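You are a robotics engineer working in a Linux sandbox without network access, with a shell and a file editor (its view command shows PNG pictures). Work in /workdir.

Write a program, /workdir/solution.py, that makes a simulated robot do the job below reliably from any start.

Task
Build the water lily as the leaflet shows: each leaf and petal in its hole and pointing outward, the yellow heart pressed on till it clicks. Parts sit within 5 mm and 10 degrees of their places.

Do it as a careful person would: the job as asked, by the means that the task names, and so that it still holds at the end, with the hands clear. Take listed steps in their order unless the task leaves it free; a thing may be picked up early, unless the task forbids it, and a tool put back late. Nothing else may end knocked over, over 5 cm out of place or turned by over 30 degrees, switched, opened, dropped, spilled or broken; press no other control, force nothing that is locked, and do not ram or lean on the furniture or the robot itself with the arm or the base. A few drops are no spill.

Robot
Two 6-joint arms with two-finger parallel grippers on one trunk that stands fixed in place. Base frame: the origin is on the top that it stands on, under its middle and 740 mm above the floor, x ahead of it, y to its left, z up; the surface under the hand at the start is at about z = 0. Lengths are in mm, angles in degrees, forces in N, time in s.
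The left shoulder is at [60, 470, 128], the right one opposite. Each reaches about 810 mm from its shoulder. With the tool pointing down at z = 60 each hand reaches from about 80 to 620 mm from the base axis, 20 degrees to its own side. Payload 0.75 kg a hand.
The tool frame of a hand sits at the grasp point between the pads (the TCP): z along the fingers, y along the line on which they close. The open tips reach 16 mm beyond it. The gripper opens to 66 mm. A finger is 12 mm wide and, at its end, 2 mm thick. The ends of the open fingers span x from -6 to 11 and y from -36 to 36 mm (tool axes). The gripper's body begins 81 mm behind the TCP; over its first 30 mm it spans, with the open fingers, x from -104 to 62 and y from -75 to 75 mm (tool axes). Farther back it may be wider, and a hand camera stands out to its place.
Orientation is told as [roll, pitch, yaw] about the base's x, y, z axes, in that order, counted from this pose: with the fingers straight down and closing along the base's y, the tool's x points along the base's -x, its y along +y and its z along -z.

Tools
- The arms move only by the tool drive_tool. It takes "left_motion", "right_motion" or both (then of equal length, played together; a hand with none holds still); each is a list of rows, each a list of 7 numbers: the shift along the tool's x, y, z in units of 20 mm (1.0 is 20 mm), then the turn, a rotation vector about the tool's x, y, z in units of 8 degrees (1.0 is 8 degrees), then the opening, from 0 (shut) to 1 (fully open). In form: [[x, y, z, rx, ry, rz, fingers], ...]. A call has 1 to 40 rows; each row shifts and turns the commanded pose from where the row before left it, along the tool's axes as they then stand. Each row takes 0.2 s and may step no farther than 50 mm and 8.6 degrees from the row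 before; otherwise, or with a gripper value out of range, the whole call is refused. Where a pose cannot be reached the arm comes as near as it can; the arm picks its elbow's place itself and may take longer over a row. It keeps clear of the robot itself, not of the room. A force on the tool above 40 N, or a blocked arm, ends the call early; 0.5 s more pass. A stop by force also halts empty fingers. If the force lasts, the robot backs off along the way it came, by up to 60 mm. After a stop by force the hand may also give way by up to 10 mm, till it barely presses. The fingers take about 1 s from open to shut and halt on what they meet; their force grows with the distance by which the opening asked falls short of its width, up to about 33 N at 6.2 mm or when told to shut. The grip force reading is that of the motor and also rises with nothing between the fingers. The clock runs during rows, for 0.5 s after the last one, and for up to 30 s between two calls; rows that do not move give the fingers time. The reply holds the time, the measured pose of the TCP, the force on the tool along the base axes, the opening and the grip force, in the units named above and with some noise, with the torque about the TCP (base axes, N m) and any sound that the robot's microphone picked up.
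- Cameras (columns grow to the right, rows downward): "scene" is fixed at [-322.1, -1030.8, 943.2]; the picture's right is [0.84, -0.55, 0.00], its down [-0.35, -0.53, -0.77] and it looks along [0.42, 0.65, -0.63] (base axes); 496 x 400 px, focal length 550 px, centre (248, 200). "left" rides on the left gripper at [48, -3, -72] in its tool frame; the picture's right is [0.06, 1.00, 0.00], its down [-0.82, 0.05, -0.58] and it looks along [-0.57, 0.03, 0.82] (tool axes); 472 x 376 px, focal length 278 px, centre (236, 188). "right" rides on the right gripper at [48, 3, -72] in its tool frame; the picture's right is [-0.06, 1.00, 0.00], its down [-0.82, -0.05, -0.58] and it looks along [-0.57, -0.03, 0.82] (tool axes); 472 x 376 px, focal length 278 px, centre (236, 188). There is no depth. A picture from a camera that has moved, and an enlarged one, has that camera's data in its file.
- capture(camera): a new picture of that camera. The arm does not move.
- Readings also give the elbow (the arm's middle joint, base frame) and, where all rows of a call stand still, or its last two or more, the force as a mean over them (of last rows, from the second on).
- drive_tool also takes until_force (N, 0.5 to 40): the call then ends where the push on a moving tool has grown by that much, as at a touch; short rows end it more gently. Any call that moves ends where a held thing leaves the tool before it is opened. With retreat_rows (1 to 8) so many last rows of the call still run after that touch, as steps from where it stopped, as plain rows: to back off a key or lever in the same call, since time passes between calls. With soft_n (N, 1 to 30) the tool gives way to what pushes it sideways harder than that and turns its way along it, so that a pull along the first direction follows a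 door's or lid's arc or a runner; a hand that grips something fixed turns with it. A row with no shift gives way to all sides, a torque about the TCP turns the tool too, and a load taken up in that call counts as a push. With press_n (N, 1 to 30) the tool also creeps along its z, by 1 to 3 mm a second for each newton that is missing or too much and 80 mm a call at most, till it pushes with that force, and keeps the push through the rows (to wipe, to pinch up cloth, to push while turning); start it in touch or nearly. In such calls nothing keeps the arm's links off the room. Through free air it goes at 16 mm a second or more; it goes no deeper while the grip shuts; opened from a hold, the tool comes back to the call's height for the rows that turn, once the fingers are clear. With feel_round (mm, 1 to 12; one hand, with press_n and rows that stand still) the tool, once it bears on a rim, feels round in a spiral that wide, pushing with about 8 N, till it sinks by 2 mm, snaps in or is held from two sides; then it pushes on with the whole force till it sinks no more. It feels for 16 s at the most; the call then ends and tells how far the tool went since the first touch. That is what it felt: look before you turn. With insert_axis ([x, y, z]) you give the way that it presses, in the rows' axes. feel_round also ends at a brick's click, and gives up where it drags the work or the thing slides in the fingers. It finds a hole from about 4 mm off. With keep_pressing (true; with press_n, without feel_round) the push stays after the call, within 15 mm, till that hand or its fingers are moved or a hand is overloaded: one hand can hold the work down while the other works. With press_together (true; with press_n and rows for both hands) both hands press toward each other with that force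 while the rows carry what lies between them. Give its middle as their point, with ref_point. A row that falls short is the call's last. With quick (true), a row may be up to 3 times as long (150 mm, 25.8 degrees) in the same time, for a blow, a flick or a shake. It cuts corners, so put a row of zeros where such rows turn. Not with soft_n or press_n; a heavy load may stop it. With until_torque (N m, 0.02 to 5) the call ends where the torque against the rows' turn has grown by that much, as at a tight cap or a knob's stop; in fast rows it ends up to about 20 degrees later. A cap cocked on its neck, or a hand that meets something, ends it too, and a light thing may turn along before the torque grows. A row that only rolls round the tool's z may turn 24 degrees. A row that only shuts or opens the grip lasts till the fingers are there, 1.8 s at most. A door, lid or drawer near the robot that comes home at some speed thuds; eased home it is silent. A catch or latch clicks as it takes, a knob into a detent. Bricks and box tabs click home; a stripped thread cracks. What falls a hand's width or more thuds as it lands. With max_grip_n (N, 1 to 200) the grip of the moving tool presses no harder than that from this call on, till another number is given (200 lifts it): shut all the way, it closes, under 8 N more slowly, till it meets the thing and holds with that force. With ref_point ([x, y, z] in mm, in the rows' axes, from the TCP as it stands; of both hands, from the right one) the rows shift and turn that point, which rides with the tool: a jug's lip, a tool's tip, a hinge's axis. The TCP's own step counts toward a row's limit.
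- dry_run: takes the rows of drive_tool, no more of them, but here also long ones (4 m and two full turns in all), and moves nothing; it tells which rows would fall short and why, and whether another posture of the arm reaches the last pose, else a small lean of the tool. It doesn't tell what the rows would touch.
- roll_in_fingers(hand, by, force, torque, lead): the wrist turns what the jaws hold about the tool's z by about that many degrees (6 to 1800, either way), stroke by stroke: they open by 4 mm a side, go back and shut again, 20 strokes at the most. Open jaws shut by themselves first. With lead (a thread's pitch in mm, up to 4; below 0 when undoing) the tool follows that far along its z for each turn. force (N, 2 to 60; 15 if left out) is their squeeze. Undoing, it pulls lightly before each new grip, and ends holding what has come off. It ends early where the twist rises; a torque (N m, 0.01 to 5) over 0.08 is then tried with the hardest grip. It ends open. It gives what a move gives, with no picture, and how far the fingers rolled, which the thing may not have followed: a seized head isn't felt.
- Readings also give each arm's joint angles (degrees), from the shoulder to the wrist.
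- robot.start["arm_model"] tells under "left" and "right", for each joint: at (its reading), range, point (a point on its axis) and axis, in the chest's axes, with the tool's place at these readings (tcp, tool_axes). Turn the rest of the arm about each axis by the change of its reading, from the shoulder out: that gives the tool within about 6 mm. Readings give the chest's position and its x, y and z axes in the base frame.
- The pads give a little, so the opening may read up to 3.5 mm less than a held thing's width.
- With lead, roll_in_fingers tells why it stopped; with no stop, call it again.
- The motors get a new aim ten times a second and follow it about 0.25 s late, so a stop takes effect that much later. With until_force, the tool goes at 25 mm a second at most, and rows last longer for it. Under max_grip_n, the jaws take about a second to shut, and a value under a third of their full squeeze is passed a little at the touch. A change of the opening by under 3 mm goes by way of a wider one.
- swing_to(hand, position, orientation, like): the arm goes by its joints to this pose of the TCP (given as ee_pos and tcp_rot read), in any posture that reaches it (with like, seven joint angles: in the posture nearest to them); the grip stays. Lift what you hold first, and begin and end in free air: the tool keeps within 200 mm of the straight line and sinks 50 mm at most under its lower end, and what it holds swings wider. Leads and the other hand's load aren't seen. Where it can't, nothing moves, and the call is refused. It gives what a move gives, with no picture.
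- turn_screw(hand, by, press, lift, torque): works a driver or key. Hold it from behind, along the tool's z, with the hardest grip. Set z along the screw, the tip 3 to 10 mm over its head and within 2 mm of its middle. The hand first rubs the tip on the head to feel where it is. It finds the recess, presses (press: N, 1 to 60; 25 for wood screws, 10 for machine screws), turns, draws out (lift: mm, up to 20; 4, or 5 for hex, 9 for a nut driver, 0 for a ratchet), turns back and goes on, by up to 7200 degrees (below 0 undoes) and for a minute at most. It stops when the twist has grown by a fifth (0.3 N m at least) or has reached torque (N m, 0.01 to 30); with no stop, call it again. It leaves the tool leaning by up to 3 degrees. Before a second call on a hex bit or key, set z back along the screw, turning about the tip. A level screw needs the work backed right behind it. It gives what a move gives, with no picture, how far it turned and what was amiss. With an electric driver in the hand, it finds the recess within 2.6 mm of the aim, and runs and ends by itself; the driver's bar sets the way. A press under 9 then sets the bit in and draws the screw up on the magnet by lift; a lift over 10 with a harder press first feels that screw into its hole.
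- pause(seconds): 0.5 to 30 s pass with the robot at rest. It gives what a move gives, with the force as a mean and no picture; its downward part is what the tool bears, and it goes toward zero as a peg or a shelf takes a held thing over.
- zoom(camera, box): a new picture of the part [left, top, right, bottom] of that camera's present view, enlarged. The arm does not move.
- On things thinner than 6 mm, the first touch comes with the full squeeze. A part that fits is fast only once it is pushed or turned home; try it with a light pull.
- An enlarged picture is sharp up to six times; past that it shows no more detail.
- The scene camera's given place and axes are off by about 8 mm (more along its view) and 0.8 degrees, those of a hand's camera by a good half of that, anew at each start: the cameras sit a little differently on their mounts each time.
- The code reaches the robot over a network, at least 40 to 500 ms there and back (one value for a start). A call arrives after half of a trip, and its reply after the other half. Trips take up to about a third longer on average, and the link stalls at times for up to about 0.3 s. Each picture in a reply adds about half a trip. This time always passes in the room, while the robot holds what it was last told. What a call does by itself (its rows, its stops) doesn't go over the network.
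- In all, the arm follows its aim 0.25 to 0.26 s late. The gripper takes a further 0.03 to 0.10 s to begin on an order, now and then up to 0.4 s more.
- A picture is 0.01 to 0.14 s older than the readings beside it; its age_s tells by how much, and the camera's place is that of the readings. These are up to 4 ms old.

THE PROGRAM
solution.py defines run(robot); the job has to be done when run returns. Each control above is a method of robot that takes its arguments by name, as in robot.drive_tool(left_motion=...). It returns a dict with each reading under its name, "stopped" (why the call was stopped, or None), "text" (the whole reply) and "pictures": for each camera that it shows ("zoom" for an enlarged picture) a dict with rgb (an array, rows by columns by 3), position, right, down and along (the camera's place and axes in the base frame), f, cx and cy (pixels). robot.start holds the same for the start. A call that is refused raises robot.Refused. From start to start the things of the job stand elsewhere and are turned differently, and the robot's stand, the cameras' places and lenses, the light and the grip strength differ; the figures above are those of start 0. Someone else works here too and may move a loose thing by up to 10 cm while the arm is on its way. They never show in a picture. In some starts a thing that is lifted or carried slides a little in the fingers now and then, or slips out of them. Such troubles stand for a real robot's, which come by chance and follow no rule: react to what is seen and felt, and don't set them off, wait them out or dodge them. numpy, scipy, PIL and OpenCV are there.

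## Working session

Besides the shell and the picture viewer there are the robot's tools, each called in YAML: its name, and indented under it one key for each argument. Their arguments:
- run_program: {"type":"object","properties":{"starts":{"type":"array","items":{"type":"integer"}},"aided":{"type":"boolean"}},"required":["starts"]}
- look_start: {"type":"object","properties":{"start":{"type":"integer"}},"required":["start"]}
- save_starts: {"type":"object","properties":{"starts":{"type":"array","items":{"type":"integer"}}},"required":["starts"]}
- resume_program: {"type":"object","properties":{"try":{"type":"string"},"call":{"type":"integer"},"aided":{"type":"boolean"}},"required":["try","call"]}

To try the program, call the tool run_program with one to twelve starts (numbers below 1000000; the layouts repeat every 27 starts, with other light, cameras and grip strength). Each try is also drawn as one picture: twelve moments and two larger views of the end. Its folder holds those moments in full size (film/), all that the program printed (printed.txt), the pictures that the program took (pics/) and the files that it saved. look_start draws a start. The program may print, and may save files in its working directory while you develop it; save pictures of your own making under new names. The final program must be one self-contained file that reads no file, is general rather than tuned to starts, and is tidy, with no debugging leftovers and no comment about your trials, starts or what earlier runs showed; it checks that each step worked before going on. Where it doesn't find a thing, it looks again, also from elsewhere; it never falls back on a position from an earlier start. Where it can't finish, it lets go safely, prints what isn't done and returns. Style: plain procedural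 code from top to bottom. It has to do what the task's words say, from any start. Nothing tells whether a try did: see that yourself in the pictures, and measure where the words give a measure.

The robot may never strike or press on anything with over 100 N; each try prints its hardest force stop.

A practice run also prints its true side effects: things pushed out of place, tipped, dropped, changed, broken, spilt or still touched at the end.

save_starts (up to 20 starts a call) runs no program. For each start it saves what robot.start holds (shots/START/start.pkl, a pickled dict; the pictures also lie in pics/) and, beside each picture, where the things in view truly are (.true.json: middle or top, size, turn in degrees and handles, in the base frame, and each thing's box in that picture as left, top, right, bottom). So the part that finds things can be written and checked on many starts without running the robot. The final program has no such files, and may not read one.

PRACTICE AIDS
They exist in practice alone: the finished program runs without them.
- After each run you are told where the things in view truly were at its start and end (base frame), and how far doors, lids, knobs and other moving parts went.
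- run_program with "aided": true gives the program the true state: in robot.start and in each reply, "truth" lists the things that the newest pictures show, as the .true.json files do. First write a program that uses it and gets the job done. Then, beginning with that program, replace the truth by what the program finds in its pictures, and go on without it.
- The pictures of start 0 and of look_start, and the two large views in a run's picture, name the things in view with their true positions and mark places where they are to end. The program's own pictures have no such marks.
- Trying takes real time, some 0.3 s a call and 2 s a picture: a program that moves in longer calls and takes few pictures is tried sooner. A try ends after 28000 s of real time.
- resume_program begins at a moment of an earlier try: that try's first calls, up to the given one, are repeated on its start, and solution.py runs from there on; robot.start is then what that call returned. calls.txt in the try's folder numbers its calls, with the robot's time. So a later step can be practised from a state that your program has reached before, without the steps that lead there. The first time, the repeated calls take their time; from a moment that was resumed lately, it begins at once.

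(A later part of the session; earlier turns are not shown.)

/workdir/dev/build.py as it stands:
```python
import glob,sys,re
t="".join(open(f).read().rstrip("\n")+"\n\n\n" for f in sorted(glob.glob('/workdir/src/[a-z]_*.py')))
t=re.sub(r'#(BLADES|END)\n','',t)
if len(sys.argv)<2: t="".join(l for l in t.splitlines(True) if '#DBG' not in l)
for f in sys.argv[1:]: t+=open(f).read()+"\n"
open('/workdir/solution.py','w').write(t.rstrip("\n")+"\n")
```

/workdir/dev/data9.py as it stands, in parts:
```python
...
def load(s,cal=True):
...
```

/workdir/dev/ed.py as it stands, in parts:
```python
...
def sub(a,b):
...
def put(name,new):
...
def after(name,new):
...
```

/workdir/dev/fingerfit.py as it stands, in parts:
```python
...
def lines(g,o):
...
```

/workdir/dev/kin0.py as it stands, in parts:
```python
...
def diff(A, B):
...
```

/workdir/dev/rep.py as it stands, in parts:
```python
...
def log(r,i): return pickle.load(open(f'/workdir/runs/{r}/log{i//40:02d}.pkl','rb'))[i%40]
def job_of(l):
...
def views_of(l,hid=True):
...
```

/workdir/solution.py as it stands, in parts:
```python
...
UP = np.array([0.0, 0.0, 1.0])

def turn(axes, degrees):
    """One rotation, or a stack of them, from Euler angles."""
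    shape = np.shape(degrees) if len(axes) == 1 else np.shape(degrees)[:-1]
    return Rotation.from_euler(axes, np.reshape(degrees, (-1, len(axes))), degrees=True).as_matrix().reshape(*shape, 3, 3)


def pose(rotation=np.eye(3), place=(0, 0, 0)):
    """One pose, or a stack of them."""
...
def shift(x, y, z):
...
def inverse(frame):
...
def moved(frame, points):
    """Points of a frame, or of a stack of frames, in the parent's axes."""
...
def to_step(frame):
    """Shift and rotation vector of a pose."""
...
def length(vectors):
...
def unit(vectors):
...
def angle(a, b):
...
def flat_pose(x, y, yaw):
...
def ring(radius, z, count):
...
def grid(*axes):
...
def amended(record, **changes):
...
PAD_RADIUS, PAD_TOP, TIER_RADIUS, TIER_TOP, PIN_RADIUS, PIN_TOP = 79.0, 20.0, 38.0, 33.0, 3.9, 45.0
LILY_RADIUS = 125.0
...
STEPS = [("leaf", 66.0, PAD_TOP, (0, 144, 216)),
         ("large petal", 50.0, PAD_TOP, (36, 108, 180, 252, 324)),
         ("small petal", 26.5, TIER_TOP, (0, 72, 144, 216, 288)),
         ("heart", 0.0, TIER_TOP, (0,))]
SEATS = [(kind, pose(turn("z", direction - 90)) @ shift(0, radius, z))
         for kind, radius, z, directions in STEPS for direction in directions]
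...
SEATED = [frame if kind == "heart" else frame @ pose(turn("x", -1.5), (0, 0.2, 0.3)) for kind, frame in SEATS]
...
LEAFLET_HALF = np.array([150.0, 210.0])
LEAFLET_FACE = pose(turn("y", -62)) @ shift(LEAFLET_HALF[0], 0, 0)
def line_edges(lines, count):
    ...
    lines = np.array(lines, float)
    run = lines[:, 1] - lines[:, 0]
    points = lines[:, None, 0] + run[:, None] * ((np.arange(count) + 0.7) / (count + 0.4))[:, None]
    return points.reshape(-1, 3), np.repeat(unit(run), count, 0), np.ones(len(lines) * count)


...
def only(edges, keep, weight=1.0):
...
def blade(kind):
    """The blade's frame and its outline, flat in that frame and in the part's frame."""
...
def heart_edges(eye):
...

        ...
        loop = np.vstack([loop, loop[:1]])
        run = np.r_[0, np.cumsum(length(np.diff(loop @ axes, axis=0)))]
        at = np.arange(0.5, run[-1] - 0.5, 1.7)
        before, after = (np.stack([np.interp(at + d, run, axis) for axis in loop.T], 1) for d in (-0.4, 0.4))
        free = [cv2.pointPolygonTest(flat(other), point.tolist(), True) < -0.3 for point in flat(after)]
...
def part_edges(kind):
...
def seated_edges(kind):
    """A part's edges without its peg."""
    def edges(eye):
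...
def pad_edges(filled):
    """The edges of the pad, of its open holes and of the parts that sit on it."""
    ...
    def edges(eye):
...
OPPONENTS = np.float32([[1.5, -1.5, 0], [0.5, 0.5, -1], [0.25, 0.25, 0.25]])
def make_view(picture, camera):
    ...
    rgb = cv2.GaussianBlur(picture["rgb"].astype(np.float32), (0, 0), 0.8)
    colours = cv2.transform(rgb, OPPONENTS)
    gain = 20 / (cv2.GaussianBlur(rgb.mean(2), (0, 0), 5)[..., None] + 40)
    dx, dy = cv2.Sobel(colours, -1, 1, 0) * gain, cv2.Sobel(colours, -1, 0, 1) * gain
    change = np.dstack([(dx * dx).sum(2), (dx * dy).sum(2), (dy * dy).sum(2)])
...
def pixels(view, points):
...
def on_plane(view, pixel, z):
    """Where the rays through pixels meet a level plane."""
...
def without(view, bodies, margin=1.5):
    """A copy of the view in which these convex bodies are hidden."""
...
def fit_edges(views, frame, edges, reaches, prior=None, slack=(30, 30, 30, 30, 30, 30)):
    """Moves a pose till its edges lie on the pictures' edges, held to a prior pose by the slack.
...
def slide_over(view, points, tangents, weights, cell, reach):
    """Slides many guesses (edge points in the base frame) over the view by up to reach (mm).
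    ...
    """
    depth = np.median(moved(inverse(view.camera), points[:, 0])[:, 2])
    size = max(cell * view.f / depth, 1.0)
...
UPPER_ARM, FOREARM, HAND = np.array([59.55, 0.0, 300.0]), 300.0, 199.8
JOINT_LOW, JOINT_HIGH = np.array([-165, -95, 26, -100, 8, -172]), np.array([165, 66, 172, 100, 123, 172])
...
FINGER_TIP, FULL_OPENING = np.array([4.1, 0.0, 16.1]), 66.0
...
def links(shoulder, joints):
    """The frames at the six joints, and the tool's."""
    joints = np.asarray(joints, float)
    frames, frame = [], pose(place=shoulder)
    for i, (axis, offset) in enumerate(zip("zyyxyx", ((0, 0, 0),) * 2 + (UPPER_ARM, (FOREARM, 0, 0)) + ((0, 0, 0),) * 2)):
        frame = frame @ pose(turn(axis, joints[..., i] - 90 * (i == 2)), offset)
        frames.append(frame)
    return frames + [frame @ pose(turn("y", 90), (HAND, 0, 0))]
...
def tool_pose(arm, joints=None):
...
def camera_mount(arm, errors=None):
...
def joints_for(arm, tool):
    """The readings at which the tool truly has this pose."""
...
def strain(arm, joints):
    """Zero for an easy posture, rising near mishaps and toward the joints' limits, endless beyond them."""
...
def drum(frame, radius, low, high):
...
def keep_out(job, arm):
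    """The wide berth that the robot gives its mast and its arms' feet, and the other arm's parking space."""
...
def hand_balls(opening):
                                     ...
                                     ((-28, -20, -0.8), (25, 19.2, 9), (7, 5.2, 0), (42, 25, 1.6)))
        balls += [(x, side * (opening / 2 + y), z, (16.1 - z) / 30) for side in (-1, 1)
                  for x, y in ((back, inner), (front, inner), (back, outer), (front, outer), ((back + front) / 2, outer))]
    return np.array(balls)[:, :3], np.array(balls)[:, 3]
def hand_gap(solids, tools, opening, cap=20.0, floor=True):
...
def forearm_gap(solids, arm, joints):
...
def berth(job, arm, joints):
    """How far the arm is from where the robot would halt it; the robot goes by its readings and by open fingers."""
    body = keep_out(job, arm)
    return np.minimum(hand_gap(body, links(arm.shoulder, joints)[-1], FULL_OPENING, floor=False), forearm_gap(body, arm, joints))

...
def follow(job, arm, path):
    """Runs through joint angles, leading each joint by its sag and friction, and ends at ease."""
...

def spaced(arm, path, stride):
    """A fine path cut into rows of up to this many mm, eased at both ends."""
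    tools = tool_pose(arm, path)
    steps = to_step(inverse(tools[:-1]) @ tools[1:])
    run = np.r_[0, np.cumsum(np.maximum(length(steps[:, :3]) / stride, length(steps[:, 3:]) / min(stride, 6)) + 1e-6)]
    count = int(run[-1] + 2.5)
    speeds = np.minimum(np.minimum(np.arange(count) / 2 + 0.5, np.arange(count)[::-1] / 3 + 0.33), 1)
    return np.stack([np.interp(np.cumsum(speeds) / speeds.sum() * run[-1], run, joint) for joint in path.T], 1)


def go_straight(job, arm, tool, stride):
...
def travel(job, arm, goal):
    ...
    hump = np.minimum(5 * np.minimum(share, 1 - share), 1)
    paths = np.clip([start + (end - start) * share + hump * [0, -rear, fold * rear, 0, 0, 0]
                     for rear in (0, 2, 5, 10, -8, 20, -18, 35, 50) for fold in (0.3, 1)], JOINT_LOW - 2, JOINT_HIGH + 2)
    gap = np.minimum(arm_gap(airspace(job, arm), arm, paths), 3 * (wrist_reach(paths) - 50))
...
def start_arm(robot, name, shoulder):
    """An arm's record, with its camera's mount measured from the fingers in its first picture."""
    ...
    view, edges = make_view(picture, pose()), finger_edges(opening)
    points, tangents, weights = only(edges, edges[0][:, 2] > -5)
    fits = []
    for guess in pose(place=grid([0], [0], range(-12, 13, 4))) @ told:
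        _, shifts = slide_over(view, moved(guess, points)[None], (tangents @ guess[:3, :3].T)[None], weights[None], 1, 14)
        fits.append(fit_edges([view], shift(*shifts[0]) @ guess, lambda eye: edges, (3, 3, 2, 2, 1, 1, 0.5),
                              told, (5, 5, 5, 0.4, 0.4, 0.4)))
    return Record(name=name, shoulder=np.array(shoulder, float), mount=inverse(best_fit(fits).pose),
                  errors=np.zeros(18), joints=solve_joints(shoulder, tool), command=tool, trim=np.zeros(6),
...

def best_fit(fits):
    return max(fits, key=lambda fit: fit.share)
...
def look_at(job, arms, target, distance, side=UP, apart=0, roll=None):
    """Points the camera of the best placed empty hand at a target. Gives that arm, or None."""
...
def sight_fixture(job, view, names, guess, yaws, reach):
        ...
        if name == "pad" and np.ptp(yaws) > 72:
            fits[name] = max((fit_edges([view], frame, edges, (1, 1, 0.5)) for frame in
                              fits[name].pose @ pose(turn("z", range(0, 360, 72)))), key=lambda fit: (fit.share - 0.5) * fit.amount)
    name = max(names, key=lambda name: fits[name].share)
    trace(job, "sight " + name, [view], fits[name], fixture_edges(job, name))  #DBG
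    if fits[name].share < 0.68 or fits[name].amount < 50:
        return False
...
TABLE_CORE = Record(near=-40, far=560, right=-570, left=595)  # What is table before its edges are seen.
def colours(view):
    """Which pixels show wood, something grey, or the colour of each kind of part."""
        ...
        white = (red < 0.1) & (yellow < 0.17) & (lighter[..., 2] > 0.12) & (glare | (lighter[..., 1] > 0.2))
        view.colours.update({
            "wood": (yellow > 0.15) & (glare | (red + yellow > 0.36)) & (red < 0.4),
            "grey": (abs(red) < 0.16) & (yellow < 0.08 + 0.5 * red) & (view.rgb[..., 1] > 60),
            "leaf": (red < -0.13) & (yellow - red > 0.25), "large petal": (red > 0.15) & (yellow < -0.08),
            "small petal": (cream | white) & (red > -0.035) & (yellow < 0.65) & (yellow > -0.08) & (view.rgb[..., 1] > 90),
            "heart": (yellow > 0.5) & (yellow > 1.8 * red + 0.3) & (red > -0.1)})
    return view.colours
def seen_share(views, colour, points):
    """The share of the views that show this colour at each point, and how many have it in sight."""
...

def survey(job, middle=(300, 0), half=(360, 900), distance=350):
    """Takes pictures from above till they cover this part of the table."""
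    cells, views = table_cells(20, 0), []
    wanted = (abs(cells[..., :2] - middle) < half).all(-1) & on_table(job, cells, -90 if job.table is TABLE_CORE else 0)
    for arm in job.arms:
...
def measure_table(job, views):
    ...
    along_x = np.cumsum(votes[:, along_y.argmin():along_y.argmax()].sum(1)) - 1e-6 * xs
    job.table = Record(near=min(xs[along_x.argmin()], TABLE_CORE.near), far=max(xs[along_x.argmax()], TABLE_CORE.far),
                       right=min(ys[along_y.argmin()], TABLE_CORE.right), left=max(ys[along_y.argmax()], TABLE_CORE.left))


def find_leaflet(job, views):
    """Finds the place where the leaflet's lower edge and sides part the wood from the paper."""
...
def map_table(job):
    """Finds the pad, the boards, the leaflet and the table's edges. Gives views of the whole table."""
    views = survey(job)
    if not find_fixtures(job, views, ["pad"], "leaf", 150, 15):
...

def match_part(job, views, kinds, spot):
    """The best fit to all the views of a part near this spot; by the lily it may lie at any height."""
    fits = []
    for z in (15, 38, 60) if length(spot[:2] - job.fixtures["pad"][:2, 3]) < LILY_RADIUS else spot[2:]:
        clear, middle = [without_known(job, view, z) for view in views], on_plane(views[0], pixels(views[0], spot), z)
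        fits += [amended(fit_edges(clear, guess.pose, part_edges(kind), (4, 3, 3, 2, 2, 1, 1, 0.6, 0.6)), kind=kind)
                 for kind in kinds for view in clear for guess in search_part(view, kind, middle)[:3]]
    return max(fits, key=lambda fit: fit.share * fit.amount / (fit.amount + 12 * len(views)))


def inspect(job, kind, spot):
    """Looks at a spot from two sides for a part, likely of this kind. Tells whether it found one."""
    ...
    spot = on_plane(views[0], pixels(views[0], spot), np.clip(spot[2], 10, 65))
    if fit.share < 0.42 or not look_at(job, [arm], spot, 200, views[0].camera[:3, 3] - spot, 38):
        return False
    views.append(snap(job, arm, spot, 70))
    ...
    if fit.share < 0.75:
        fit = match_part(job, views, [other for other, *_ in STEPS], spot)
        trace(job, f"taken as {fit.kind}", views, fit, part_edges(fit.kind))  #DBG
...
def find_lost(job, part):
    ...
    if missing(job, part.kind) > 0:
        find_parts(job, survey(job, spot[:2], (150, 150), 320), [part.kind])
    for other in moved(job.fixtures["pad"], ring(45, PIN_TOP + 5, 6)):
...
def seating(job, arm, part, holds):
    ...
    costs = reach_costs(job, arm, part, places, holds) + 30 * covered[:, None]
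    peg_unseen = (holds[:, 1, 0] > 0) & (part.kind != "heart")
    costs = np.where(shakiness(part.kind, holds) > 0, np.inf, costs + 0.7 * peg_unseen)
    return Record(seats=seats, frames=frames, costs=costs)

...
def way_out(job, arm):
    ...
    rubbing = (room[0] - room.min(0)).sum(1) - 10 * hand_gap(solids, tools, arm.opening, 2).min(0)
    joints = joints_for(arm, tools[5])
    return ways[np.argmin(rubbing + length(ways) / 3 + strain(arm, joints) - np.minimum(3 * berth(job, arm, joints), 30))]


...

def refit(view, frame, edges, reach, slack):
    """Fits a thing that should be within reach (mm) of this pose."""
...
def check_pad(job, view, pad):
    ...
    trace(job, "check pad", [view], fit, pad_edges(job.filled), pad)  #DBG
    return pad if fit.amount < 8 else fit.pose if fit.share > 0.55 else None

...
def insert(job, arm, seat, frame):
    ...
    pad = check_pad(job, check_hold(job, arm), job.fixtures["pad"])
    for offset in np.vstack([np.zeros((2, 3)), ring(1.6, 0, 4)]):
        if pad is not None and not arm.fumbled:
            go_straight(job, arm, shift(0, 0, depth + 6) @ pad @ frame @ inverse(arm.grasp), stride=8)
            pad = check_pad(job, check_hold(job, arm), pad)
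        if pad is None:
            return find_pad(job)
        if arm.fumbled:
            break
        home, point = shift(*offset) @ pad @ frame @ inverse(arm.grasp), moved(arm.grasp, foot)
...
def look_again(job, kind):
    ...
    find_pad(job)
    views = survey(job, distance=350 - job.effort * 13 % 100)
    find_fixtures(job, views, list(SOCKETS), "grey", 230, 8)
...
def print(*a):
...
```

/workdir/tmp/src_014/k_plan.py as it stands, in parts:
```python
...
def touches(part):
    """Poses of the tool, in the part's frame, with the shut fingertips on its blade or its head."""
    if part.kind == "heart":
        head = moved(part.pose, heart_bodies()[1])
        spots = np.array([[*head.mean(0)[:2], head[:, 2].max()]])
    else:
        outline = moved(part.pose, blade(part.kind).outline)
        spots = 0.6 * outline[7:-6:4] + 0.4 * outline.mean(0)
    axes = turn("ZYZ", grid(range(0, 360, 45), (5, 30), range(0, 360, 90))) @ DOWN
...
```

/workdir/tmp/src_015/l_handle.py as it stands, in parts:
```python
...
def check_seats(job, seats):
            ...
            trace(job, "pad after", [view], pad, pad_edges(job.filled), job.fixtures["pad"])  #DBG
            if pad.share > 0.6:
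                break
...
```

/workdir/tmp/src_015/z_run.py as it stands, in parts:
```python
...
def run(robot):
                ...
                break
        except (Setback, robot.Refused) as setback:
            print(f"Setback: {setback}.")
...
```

```bash
cd /workdir/dev; cat > e2.py <<'E'
from ed import *
sub("depth = np.median(moved(inverse(view.camera), points[:, 0])[:, 2])","depth = max(np.median(moved(inverse(view.camera), points[:50])[..., 2]), 30)")
sub('''    for offset in np.vstack([np.zeros((2, 3)), ring(1.6, 0, 4)]):
''','''    inward = unit(arm.shoulder * [1, 1, 0] - job.fixtures["pad"][:3, 3])  # The soft arm slides outward as it presses.
    for offset in 0.6 * inward + np.vstack([np.zeros(3), 0.7 * inward, ring(1.6, 0, 4)]):
''')
sub('''        if pad is None:
            return find_pad(job)
''','''        if pad is None:
            arm.mishaps.append(arm.joints)
            return find_pad(job)
''')
sub("fit.pose if fit.share > 0.55 else None","fit.pose if fit.share > 0.5 else None")
sub('''    peg_unseen = (holds[:, 1, 0] > 0) & (part.kind != "heart")
    costs = np.where(shakiness(part.kind, holds) > 0, np.inf, costs + 0.7 * peg_unseen)
''','''    if part.kind == "heart":
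        foot_unseen = 2 * (angle((holds @ arm.mount)[:, :3, 3], UP) < 17)
    else:
        foot_unseen = 0.7 * (holds[:, 1, 0] > 0)
    costs = np.where(shakiness(part.kind, holds) > 0, np.inf, costs + foot_unseen)
''')
put("match_part",'''
def match_part(job, views, kinds, spot):
    """The best fit of a part near this spot, likely of the first kind; by the lily it may lie at any height."""
    fits = []
    for z in (15, 38, 60) if length(spot[:2] - job.fixtures["pad"][:2, 3]) < LILY_RADIUS else spot[2:]:
        clear, middle = [without_known(job, view, z) for view in views], on_plane(views[0], pixels(views[0], spot), z)
        fits += [amended(fit_edges(clear, guess.pose, part_edges(kind), (4, 3, 3, 2, 2, 1, 1, 0.6, 0.6)), kind=kind)
                 for kind in kinds for view in clear for guess in search_part(view, kind, middle)[:3]]
    merits = [fit.share * fit.amount / (fit.amount + 12 * len(views)) + 0.05 * (fit.kind == kinds[0]) for fit in fits]
    return fits[np.argmax(merits)]
''')
sub("fit = match_part(job, views, [other for other, *_ in STEPS], spot)","fit = match_part(job, views, [kind] + [other for other, *_ in STEPS if other != kind], spot)")
sub('''    if fit.share < 0.42 or not look_at(job, [arm], spot, 200, views[0].camera[:3, 3] - spot, 38):
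''','''    if fit.share < 0.42 or not look_at(job, [arm], spot, 200, *second_side(views[0], fit, spot)):
''')
after("match_part",'''
def second_side(view, fit, spot):
    """A direction, and how far off it to take a second look; a blade seen edge-on is next seen on its face."""
    sight = view.camera[:3, 3] - spot
    face = sight if fit.kind == "heart" else (fit.pose @ blade(fit.kind).frame)[:3, 2]
    if abs(angle(face, sight) - 90) < 20:
        return face * np.sign(face @ (view.arm.shoulder - spot)), 52
    return sight, 38
''')
sub('''def survey(job, middle=(300, 0), half=(360, 900), distance=350):
    """Takes pictures from above till they cover this part of the table."""
    cells, views = table_cells(20, 0), []
''','''def survey(job, middle=(300, 0), half=(360, 900)):
    """Takes pictures from above till they cover this part of the table, from another height each time."""
    cells, views, distance = table_cells(20, 0), [], 350 - 13 * job.effort % 100
''')
sub("survey(job, spot[:2], (150, 150), 320)","survey(job, spot[:2], (150, 150))")
sub("views = survey(job, distance=350 - job.effort * 13 % 100)","views = survey(job)")
sub("if fits[name].share < 0.68 or","if fits[name].share < 0.68 - 0.005 * len(job.filled) or")
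E
python e2.py; python build.py; cd ..; python - <<'E'
import ast,collections
src=open('solution.py').read(); t=ast.parse(src)
defs={n.name for n in t.body if isinstance(n,(ast.FunctionDef,ast.ClassDef))}
for n in t.body:
    if isinstance(n,ast.Assign):
        defs|={x.id for tg in n.targets for x in ast.walk(tg) if isinstance(x,ast.Name)}
used=collections.Counter(x.id for x in ast.walk(t) if isinstance(x,ast.Name) and isinstance(x.ctx,ast.Load))
print('unused',[d for d in defs if not used[d]])
for f in t.body:
    if isinstance(f,ast.FunctionDef):
        st={x.id for x in ast.walk(f) if isinstance(x,ast.Name) and isinstance(x.ctx,ast.Store)}|{a.arg for a in f.args.args}
        ld={x.id for x in ast.walk(f) if isinstance(x,ast.Name) and isinstance(x.ctx,ast.Load)}
        if st-ld-{'_'}: print(f.name,'unused local',st-ld)
        if st&defs: print(f.name,'shadows',st&defs)
attrs=collections.Counter(x.attr for x in ast.walk(t) if isinstance(x,ast.Attribute) and isinstance(x.ctx,ast.Load))
print({k.arg for c in ast.walk(t) if isinstance(c,ast.Call) and getattr(c.func,'id','')=='Record' for k in c.keywords if k.arg and not attrs[k.arg]})
L=src.splitlines(); print(len(L))
for i,l in enumerate(L):
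    if len(l)>120: print(i+1,len(l),l)
E
```

```text
unused []
line_edges shadows {'run'}
heart_edges shadows {'run'}
make_view shadows {'colours'}
spaced shadows {'run'}
set()
1836
23 122     return Rotation.from_euler(axes, np.reshape(degrees, (-1, len(axes))), degrees=True).as_matrix().reshape(*shape, 3, 3)
508 122     for i, (axis, offset) in enumerate(zip("zyyxyx", ((0, 0, 0),) * 2 + (UPPER_ARM, (FOREARM, 0, 0)) + ((0, 0, 0),) * 2)):
618 124     return [drum(frame, PAD_RADIUS, 0, PAD_TOP), drum(frame, TIER_RADIUS, 0, TIER_TOP), drum(frame, PIN_RADIUS, 0, PIN_TOP)]
683 122                   for x, y in ((back, inner), (front, inner), (back, outer), (front, outer), ((back + front) / 2, outer))]
699 129     return np.minimum(hand_gap(body, links(arm.shoulder, joints)[-1], FULL_OPENING, floor=False), forearm_gap(body, arm, joints))
705 123     found = [forearm_gap(solids, arm, joints), hand_gap(solids, tools, arm.opening), hand_gap(solids, tools, FULL_OPENING)]
798 121                      for rear in (0, 2, 5, 10, -8, 20, -18, 35, 50) for fold in (0.3, 1)], JOINT_LOW - 2, JOINT_HIGH + 2)
803 127     follow(job, arm, np.vstack([spaced(arm, leg, stride) for leg, stride in legs if abs(leg[0] - leg[-1]).max() > 1] + [goal]))
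863 122         _, shifts = slide_over(view, moved(guess, points)[None], (tangents @ guess[:3, :3].T)[None], weights[None], 1, 14)
1005 132                               fits[name].pose @ pose(turn("z", range(0, 360, 72)))), key=lambda fit: (fit.share - 0.5) * fit.amount)
1016 121         board = min(job.marks, key=lambda name: length(job.fixtures[name][:3, 3] - arm.shoulder) + 999 * (name == "pad"))
1044 123             "small petal": (cream | white) & (red > -0.035) & (yellow < 0.65) & (yellow > -0.08) & (view.rgb[..., 1] > 90),
1101 122                        right=min(ys[along_y.argmin()], TABLE_CORE.right), left=max(ys[along_y.argmax()], TABLE_CORE.left))
1107 122     inside, outside = (np.vstack([moved(LEAFLET_FACE, grid((steps - 1) * high / 2, (-wide - margin, wide + margin), [0])),
1125 121     filling = cv2.blur(seen_share(views, colour, cells)[0] * on_table(job, cells) * (cells[..., 0] < job.table.far - 70),
1143 121             near = min(fixture_spots(job, [view], colour, size, z), key=lambda other: length(other - spot), default=spot)
1195 129     fits = [fit_edges([view], guess, part_edges(kind), (3, 3, 2, 2, 1.5, 1, 1), slack=(6, 6, 6, 20, 20, 20)) for guess in chosen]
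1213 128     scenery += [moved(job.fixtures["leaflet"], grid((0, 195), (-210, 210), [0])), np.vstack([ring(42, z, 12) for z in (0, 45)])]
1329 121     """Grasps across the heart's head; across a block's sides, its ends, or its front and back; across a blade or peg."""
1400 129     seats, frames = map(np.array, zip(*[(seat, SEATS[seat][1] @ spin) for seat in open_seats(job, part.kind) for spin in spins]))
1515 122     return ways[np.argmin(rubbing + length(ways) / 3 + strain(arm, joints) - np.minimum(3 * berth(job, arm, joints), 30))]
1523 121     _, shifts = slide_over(view, moved(frame, points)[None], (tangents @ frame[:3, :3].T)[None], weights[None], 1, reach)
1524 122     return best_fit(fit_edges([view], start, edges, reaches, frame, slack) for start in (frame, shift(*shifts[0]) @ frame)
1715 125         fit = refit(without(view, others, 0.5), pad.pose @ SEATED[seat], seated_edges(kind), 3, (0.5, 0.5, 3, 1.5, 1.5, 1.5))
```

```bash
cd /workdir/dev; cp -r ../src ../tmp/src_pre_tidy; cat > e3.py <<'E'
from ed import *
put("turn",'''
def turn(axes, degrees):
    """One rotation, or a stack of them, from Euler angles."""
    shape = np.shape(degrees) if len(axes) == 1 else np.shape(degrees)[:-1]
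    rotations = Rotation.from_euler(axes, np.reshape(degrees, (-1, len(axes))), degrees=True)
    return rotations.as_matrix().reshape(*shape, 3, 3)
''')
sub('''    run = lines[:, 1] - lines[:, 0]
    points = lines[:, None, 0] + run[:, None] * ((np.arange(count) + 0.7) / (count + 0.4))[:, None]
    return points.reshape(-1, 3), np.repeat(unit(run), count, 0)''','''    spans = lines[:, 1] - lines[:, 0]
    points = lines[:, None, 0] + spans[:, None] * ((np.arange(count) + 0.7) / (count + 0.4))[:, None]
    return points.reshape(-1, 3), np.repeat(unit(spans), count, 0)''')
sub('''        run = np.r_[0, np.cumsum(length(np.diff(loop @ axes, axis=0)))]
        at = np.arange(0.5, run[-1] - 0.5, 1.7)
        before, after = (np.stack([np.interp(at + d, run, axis)''','''        arc = np.r_[0, np.cumsum(length(np.diff(loop @ axes, axis=0)))]
        at = np.arange(0.5, arc[-1] - 0.5, 1.7)
        before, after = (np.stack([np.interp(at + d, arc, axis)''')
sub('''    colours = cv2.transform(rgb, OPPONENTS)''','''    channels = cv2.transform(rgb, OPPONENTS)''')
sub('''cv2.Sobel(colours, -1, 1, 0) * gain, cv2.Sobel(colours, -1, 0, 1)''','''cv2.Sobel(channels, -1, 1, 0) * gain, cv2.Sobel(channels, -1, 0, 1)''')
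put("spaced",'''
def spaced(arm, path, stride):
    """A fine path cut into rows of up to this many mm, eased at both ends."""
    tools = tool_pose(arm, path)
    steps = to_step(inverse(tools[:-1]) @ tools[1:])
    arc = np.r_[0, np.cumsum(np.maximum(length(steps[:, :3]) / stride, length(steps[:, 3:]) / min(stride, 6)) + 1e-6)]
    count = int(arc[-1] + 2.5)
    speeds = np.minimum(np.minimum(np.arange(count) / 2 + 0.5, np.arange(count)[::-1] / 3 + 0.33), 1)
    return np.stack([np.interp(np.cumsum(speeds) / speeds.sum() * arc[-1], arc, joint) for joint in path.T], 1)
''')
sub('''    frames, frame = [], pose(place=shoulder)
    for i, (axis, offset) in enumerate(zip("zyyxyx", ((0, 0, 0),) * 2 + (UPPER_ARM, (FOREARM, 0, 0)) + ((0, 0, 0),) * 2)):
        frame = frame @ pose(turn(axis, joints[..., i] - 90 * (i == 2)), offset)
''','''    frames, frame, offsets = [], pose(place=shoulder), {2: UPPER_ARM, 3: (FOREARM, 0, 0)}
    for i, axis in enumerate("zyyxyx"):
        frame = frame @ pose(turn(axis, joints[..., i] - 90 * (i == 2)), offsets.get(i, (0, 0, 0)))
''')
sub('''    return [drum(frame, PAD_RADIUS, 0, PAD_TOP), drum(frame, TIER_RADIUS, 0, TIER_TOP), drum(frame, PIN_RADIUS, 0, PIN_TOP)]''',
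'''    tiers = (PAD_RADIUS, PAD_TOP), (TIER_RADIUS, TIER_TOP), (PIN_RADIUS, PIN_TOP)
    return [drum(frame, radius, 0, top) for radius, top in tiers]''')
sub('''        balls += [(x, side * (opening / 2 + y), z, (16.1 - z) / 30) for side in (-1, 1)
                  for x, y in ((back, inner), (front, inner), (back, outer), (front, outer), ((back + front) / 2, outer))]''',
'''        section = (back, inner), (front, inner), (back, outer), (front, outer), ((back + front) / 2, outer)
        balls += [(x, side * (opening / 2 + y), z, (16.1 - z) / 30) for side in (-1, 1) for x, y in section]''')
sub('''    body = keep_out(job, arm)
    return np.minimum(hand_gap(body, links(arm.shoulder, joints)[-1], FULL_OPENING, floor=False), forearm_gap(body, arm, joints))''',
'''    body, tools = keep_out(job, arm), links(arm.shoulder, joints)[-1]
    return np.minimum(hand_gap(body, tools, FULL_OPENING, floor=False), forearm_gap(body, arm, joints))''')
sub('''    found = [forearm_gap(solids, arm, joints), hand_gap(solids, tools, arm.opening), hand_gap(solids, tools, FULL_OPENING)]''',
'''    found = [forearm_gap(solids, arm, joints)]
    found += [hand_gap(solids, tools, opening) for opening in (arm.opening, FULL_OPENING)]''')
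sub('''    paths = np.clip([start + (end - start) * share + hump * [0, -rear, fold * rear, 0, 0, 0]
                     for rear in (0, 2, 5, 10, -8, 20, -18, 35, 50) for fold in (0.3, 1)], JOINT_LOW - 2, JOINT_HIGH + 2)''',
'''    leans = [(0, -rear, fold * rear, 0, 0, 0) for rear in (0, 2, 5, 10, -8, 20, -18, 35, 50) for fold in (0.3, 1)]
    paths = np.clip([start + (end - start) * share + hump * lean for lean in leans], JOINT_LOW - 2, JOINT_HIGH + 2)''')
sub('''    follow(job, arm, np.vstack([spaced(arm, leg, stride) for leg, stride in legs if abs(leg[0] - leg[-1]).max() > 1] + [goal]))''',
'''    rows = [spaced(arm, leg, stride) for leg, stride in legs if abs(leg[0] - leg[-1]).max() > 1]
    follow(job, arm, np.vstack(rows + [goal]))''')
after("slide_over",'''
def slid_into_place(view, frame, edge_set, reach):
    """The pose, shifted across the view by up to reach (mm) to where these edges fit best."""
    points, tangents, weights = (column[None] for column in edge_set)
    _, shifts = slide_over(view, moved(frame, points), tangents @ frame[:3, :3].T, weights, 1, reach)
    return shift(*shifts[0]) @ frame


def best_fit(fits):
    return max(fits, key=lambda fit: fit.share)


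def refit(view, frame, edges, reach, slack):
    """Fits a thing that should be within reach (mm) of this pose."""
    slid = slid_into_place(view, frame, edges(moved(inverse(frame), view.camera[:3, 3])), reach)
    return best_fit(fit_edges([view], start, edges, reaches, frame, slack) for start in (frame, slid)
                    for reaches in ((4, 3, 3, 2, 2, 1, 1, 0.5, 0.5), (1.5, 1.5, 1, 1, 0.5, 0.5)))
'''.replace("def best_fit","def best_fit_NEW").replace("def refit","def refit_NEW"))
put("best_fit",""); put("refit","")
sub("def best_fit_NEW","def best_fit"); sub("def refit_NEW","def refit")
sub('''    points, tangents, weights = only(edges, edges[0][:, 2] > -5)
    fits = []
    for guess in pose(place=grid([0], [0], range(-12, 13, 4))) @ told:
        _, shifts = slide_over(view, moved(guess, points)[None], (tangents @ guess[:3, :3].T)[None], weights[None], 1, 14)
        fits.append(fit_edges([view], shift(*shifts[0]) @ guess, lambda eye: edges, (3, 3, 2, 2, 1, 1, 0.5),
                              told, (5, 5, 5, 0.4, 0.4, 0.4)))
''','''    guesses = [slid_into_place(view, shift(0, 0, depth) @ told, only(edges, edges[0][:, 2] > -5), 14)
               for depth in range(-12, 13, 4)]
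    fits = [fit_edges([view], guess, lambda eye: edges, (3, 3, 2, 2, 1, 1, 0.5), told, (5, 5, 5, 0.4, 0.4, 0.4))
            for guess in guesses]
''')
sub('''            fits[name] = max((fit_edges([view], frame, edges, (1, 1, 0.5)) for frame in
                              fits[name].pose @ pose(turn("z", range(0, 360, 72)))), key=lambda fit: (fit.share - 0.5) * fit.amount)''',
'''            fifths = fits[name].pose @ pose(turn("z", range(0, 360, 72)))
            fits[name] = max((fit_edges([view], frame, edges, (1, 1, 0.5)) for frame in fifths),
                             key=lambda fit: (fit.share - 0.5) * fit.amount)''')
sub('''        board = min(job.marks, key=lambda name: length(job.fixtures[name][:3, 3] - arm.shoulder) + 999 * (name == "pad"))''',
'''        board = min(job.marks, key=lambda name: (name == "pad", length(job.fixtures[name][:3, 3] - arm.shoulder)))''')
sub('''        view.colours.update({
            "wood": (yellow > 0.15) & (glare | (red + yellow > 0.36)) & (red < 0.4),
            "grey": (abs(red) < 0.16) & (yellow < 0.08 + 0.5 * red) & (view.rgb[..., 1] > 60),
            "leaf": (red < -0.13) & (yellow - red > 0.25), "large petal": (red > 0.15) & (yellow < -0.08),
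            "small petal": (cream | white) & (red > -0.035) & (yellow < 0.65) & (yellow > -0.08) & (view.rgb[..., 1] > 90),
''','''        pale = (red > -0.035) & (yellow < 0.65) & (yellow > -0.08) & (view.rgb[..., 1] > 90)
        view.colours.update({
            "wood": (yellow > 0.15) & (glare | (red + yellow > 0.36)) & (red < 0.4),
            "grey": (abs(red) < 0.16) & (yellow < 0.08 + 0.5 * red) & (view.rgb[..., 1] > 60),
            "leaf": (red < -0.13) & (yellow - red > 0.25),
            "large petal": (red > 0.15) & (yellow < -0.08),
            "small petal": (cream | white) & pale,
''')
sub('''    job.table = Record(near=min(xs[along_x.argmin()], TABLE_CORE.near), far=max(xs[along_x.argmax()], TABLE_CORE.far),
                       right=min(ys[along_y.argmin()], TABLE_CORE.right), left=max(ys[along_y.argmax()], TABLE_CORE.left))''',
'''    job.table = Record(near=min(xs[along_x.argmin()], TABLE_CORE.near),
                       far=max(xs[along_x.argmax()], TABLE_CORE.far),
                       right=min(ys[along_y.argmin()], TABLE_CORE.right),
                       left=max(ys[along_y.argmax()], TABLE_CORE.left))''')
put("find_leaflet",'''
def leaflet_border(margin):
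    """Points along the leaflet's sides and lower edge, so far outside them."""
    (high, wide), steps = LEAFLET_HALF, np.linspace(-0.95, 0.95, 10)
    sides = moved(LEAFLET_FACE, grid((steps - 1) * high / 2, (-wide - margin, wide + margin), [0]))
    return np.vstack([sides, grid([-max(margin, margin / 2)], steps * wide, [max(-margin, 0)])])


def find_leaflet(job, views):
    """Finds the place where the leaflet's lower edge and sides part the wood from the paper."""
    best = np.array([job.table.far - 170, 0, 0])
    for spans, sizes in (((110, 500, 15), (11, 20, 5)), ((12, 24, 4), (3, 4, 1))):
        places = best + grid(*(np.arange(-span, span + 1, size) for span, size in zip(spans, sizes)))
        frames = pose(turn("z", places[:, 2]), places * [1, 1, 0])
        score = 0
        for outside in (1, -1):
            share, count = seen_share(views, "wood", moved(frames, leaflet_border(8 * outside)))
            score += outside * ((share - 0.5) * (count > 0)) @ np.repeat([1, 3], [20, 10])
        best = places[score.argmax()]
    job.fixtures["leaflet"] = flat_pose(*best)
''')
sub('''    filling = cv2.blur(seen_share(views, colour, cells)[0] * on_table(job, cells) * (cells[..., 0] < job.table.far - 70),
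                       (size // 10,) * 2, borderType=cv2.BORDER_CONSTANT)''',
'''    share = seen_share(views, colour, cells)[0] * on_table(job, cells) * (cells[..., 0] < job.table.far - 70)
    filling = cv2.blur(share, (size // 10,) * 2, borderType=cv2.BORDER_CONSTANT)''')
sub('''            near = min(fixture_spots(job, [view], colour, size, z), key=lambda other: length(other - spot), default=spot)''',
'''            near = min(fixture_spots(job, [view], colour, size, z), key=lambda seen: length(seen - spot), default=spot)''')
sub('''    fits = [fit_edges([view], guess, part_edges(kind), (3, 3, 2, 2, 1.5, 1, 1), slack=(6, 6, 6, 20, 20, 20)) for guess in chosen]''',
'''    fits = [fit_edges([view], guess, part_edges(kind), (3, 3, 2, 2, 1.5, 1, 1), slack=(6, 6, 6, 20, 20, 20))
            for guess in chosen]''')
sub('''    scenery += [moved(job.fixtures["leaflet"], grid((0, 195), (-210, 210), [0])), np.vstack([ring(42, z, 12) for z in (0, 45)])]''',
'''    scenery.append(moved(job.fixtures["leaflet"], grid((0, 195), (-210, 210), [0])))  # Its stand.
    scenery.append(np.vstack([ring(42, z, 12) for z in (0, 45)]))  # The foot of the robot's mast.''')
sub('''    """Grasps across the heart's head; across a block's sides, its ends, or its front and back; across a blade or peg."""''',
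'''    """Grasps across the heart's head; else across the block's sides, the ends, the blade, the peg or the top."""''')
sub('''    seats, frames = map(np.array, zip(*[(seat, SEATS[seat][1] @ spin) for seat in open_seats(job, part.kind) for spin in spins]))''',
'''    free = open_seats(job, part.kind)
    seats, frames = np.repeat(free, len(spins)), np.concatenate([SEATS[seat][1] @ spins for seat in free])''')
sub('''    joints = joints_for(arm, tools[5])
    return ways[np.argmin(rubbing + length(ways) / 3 + strain(arm, joints) - np.minimum(3 * berth(job, arm, joints), 30))]''',
'''    joints = joints_for(arm, tools[5])
    ease = np.minimum(3 * berth(job, arm, joints), 30) - strain(arm, joints)
    return ways[np.argmin(rubbing + length(ways) / 3 - ease)]''')
sub('''        fit = refit(without(view, others, 0.5), pad.pose @ SEATED[seat], seated_edges(kind), 3, (0.5, 0.5, 3, 1.5, 1.5, 1.5))''',
'''        fit = refit(without(view, others, 0.5), pad.pose @ SEATED[seat], seated_edges(kind),
                    3, (0.5, 0.5, 3, 1.5, 1.5, 1.5))''')
sub("except (Setback, robot.Refused) as setback:","except (Setback, robot.Refused, ValueError, cv2.error) as setback:")
E
python e3.py; python build.py; cd ..; awk 'length>120' solution.py; grep -n -A3 "picking up and putting down" solution.py; python -c "import solution"; cd dev; cat > t12.py <<'E'
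from rep import *
exec(open('/workdir/src/z_run.py').read())
def trace(*a,**k): pass
# smoke tests of the rewritten pieces
st=pickle.load(open('/workdir/shots/1/start.pkl','rb')); a=start_arm(Record(start=st),'left',(60,470,128)); print(to_step(a.mount), to_step(log('015_start1',0)['arms'][0].mount))
l=log('016_start1254',27); job=job_of(l); V=views_of(l); f=match_part(job,V,['large petal','leaf','small petal','heart'],moved(l['fit'].pose,part_middle('leaf'))); print(f.kind,f.share,second_side(V[0],f,moved(f.pose,part_middle(f.kind))))
V=views_of(log('016_start1254',0)); job=job_of(log('016_start1254',20)); before=job.fixtures['leaflet']
for v in V: v.arm=job.arms[v.arm.name=='right']; v.camera=tool_pose(v.arm,v.joints)@camera_mount(v.arm)
print(job.table); measure_table(job,V); find_leaflet(job,V); print(job.table,to_step(inverse(before)@job.fixtures['leaflet']))
for r,i in (('016_start1169',67),('015_start9',302),('016_start1282',231)):
    l=log(r,i); job=job_of(l); f=refit(views_of(l)[0],l['prior'],pad_edges(job.filled),6,(2,2,1,.3,.3,.7)); print(l['text'],f.share)
    for off in ((12,0),(0,20),(30,30),(-50,10)): print('   wrong',round(refit(views_of(l)[0],shift(*off,0)@l['prior'],pad_edges(job.filled),6,(2,2,1,.3,.3,.7)).share,2),end='')
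    print()
E
python t12.py; python t4.py 016_start1338 82 016_start1282 267
```

```text
1546:# ---------------------------------------------------------------- picking up and putting down
1547-
1548-
1549-def forget(job, part):
[ 41.29  -4.4  -65.   -28.33 -26.59  83.83] [ 41.29  -4.4  -65.   -28.33 -26.59  83.83]
large petal 0.7458934224032748 (array([-0.84,  0.53,  0.1 ]), 52)
namespace(near=np.float64(-70.0), far=np.float64(730.0), right=np.float64(-640.0), left=np.float64(820.0))
namespace(near=np.float64(-70.0), far=np.float64(730.0), right=np.float64(-640.0), left=np.float64(820.0)) [0. 0. 0. 0. 0. 0.]
67 c170 t491 check pad 0.00/0 [ 0. 0. 0. 0. 0. -0.] 0.0
   wrong 0.0   wrong 0.0   wrong 0.03   wrong 0.0
302 c649 t1554 check pad 0.58/43 [-1.5 2.3 0.4 0. 0.1 0.1] 0.5765108591537543
   wrong 0.13   wrong 0.16   wrong 0.15   wrong 0.13
231 c462 t1191 check pad 0.83/59 [-2.5 -0.2 0.1 -0. -0.1 -0.4] 0.8332663834943456
   wrong 0.8   wrong 0.13   wrong 0.15   wrong 0.12
1338 82 lea r [ 500. -149.] up[-1.   0.3 -0. ] cost 44.0 pick 1.9 y lean 23 -> [ 115. -213.   20.] up[-0.7 -0.3  0.6] lean 61 tips [48, 124] drop 1 5s
1282 267 hea r [480. -30.] up[-0.  0.  1.] cost 1.2 pick 0.2 x lean 15 1s
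```

```bash
cd /workdir/dev; python - <<'E'
from ed import *
sub("fit.pose if fit.share > 0.5 else None","fit.pose if fit.share > 0.42 else None")
sub("if pad.share > 0.6:","if pad.share > 0.55:")
sub("picking up and putting down\n\n\n","picking up and putting down\n\n")
E
cat > x_peg.py <<'E'
_pc=pick_costs
def pick_costs(job,arm,part,places,holds):
    c=_pc(job,arm,part,places,holds)
    if not job.tries and len(places)==1 and part.kind!="heart" and c[0][by_peg(holds)].min()<30: c=c+60*~by_peg(holds)
    return c
_pu=pick_up
def pick_up(job,arm,part,grasp):
    if part.kind!="heart" and by_peg(grasp): trace(job,"INJECT peg grasp")
    _pu(job,arm,part,grasp)
E
python build.py x_dbg.py x_peg.py; cd ..; python -c "import solution; print('ok')"; cp -r src tmp/src_017; python -c "
print([27*k+l for k,l in zip(range(70,90),[20,23,24,25,26,4,21,9,18,22,2,15])])"
```

```text
ok
[1910, 1940, 1968, 1996, 2024, 2029, 2073, 2088, 2124, 2155, 2162, 2202]
```

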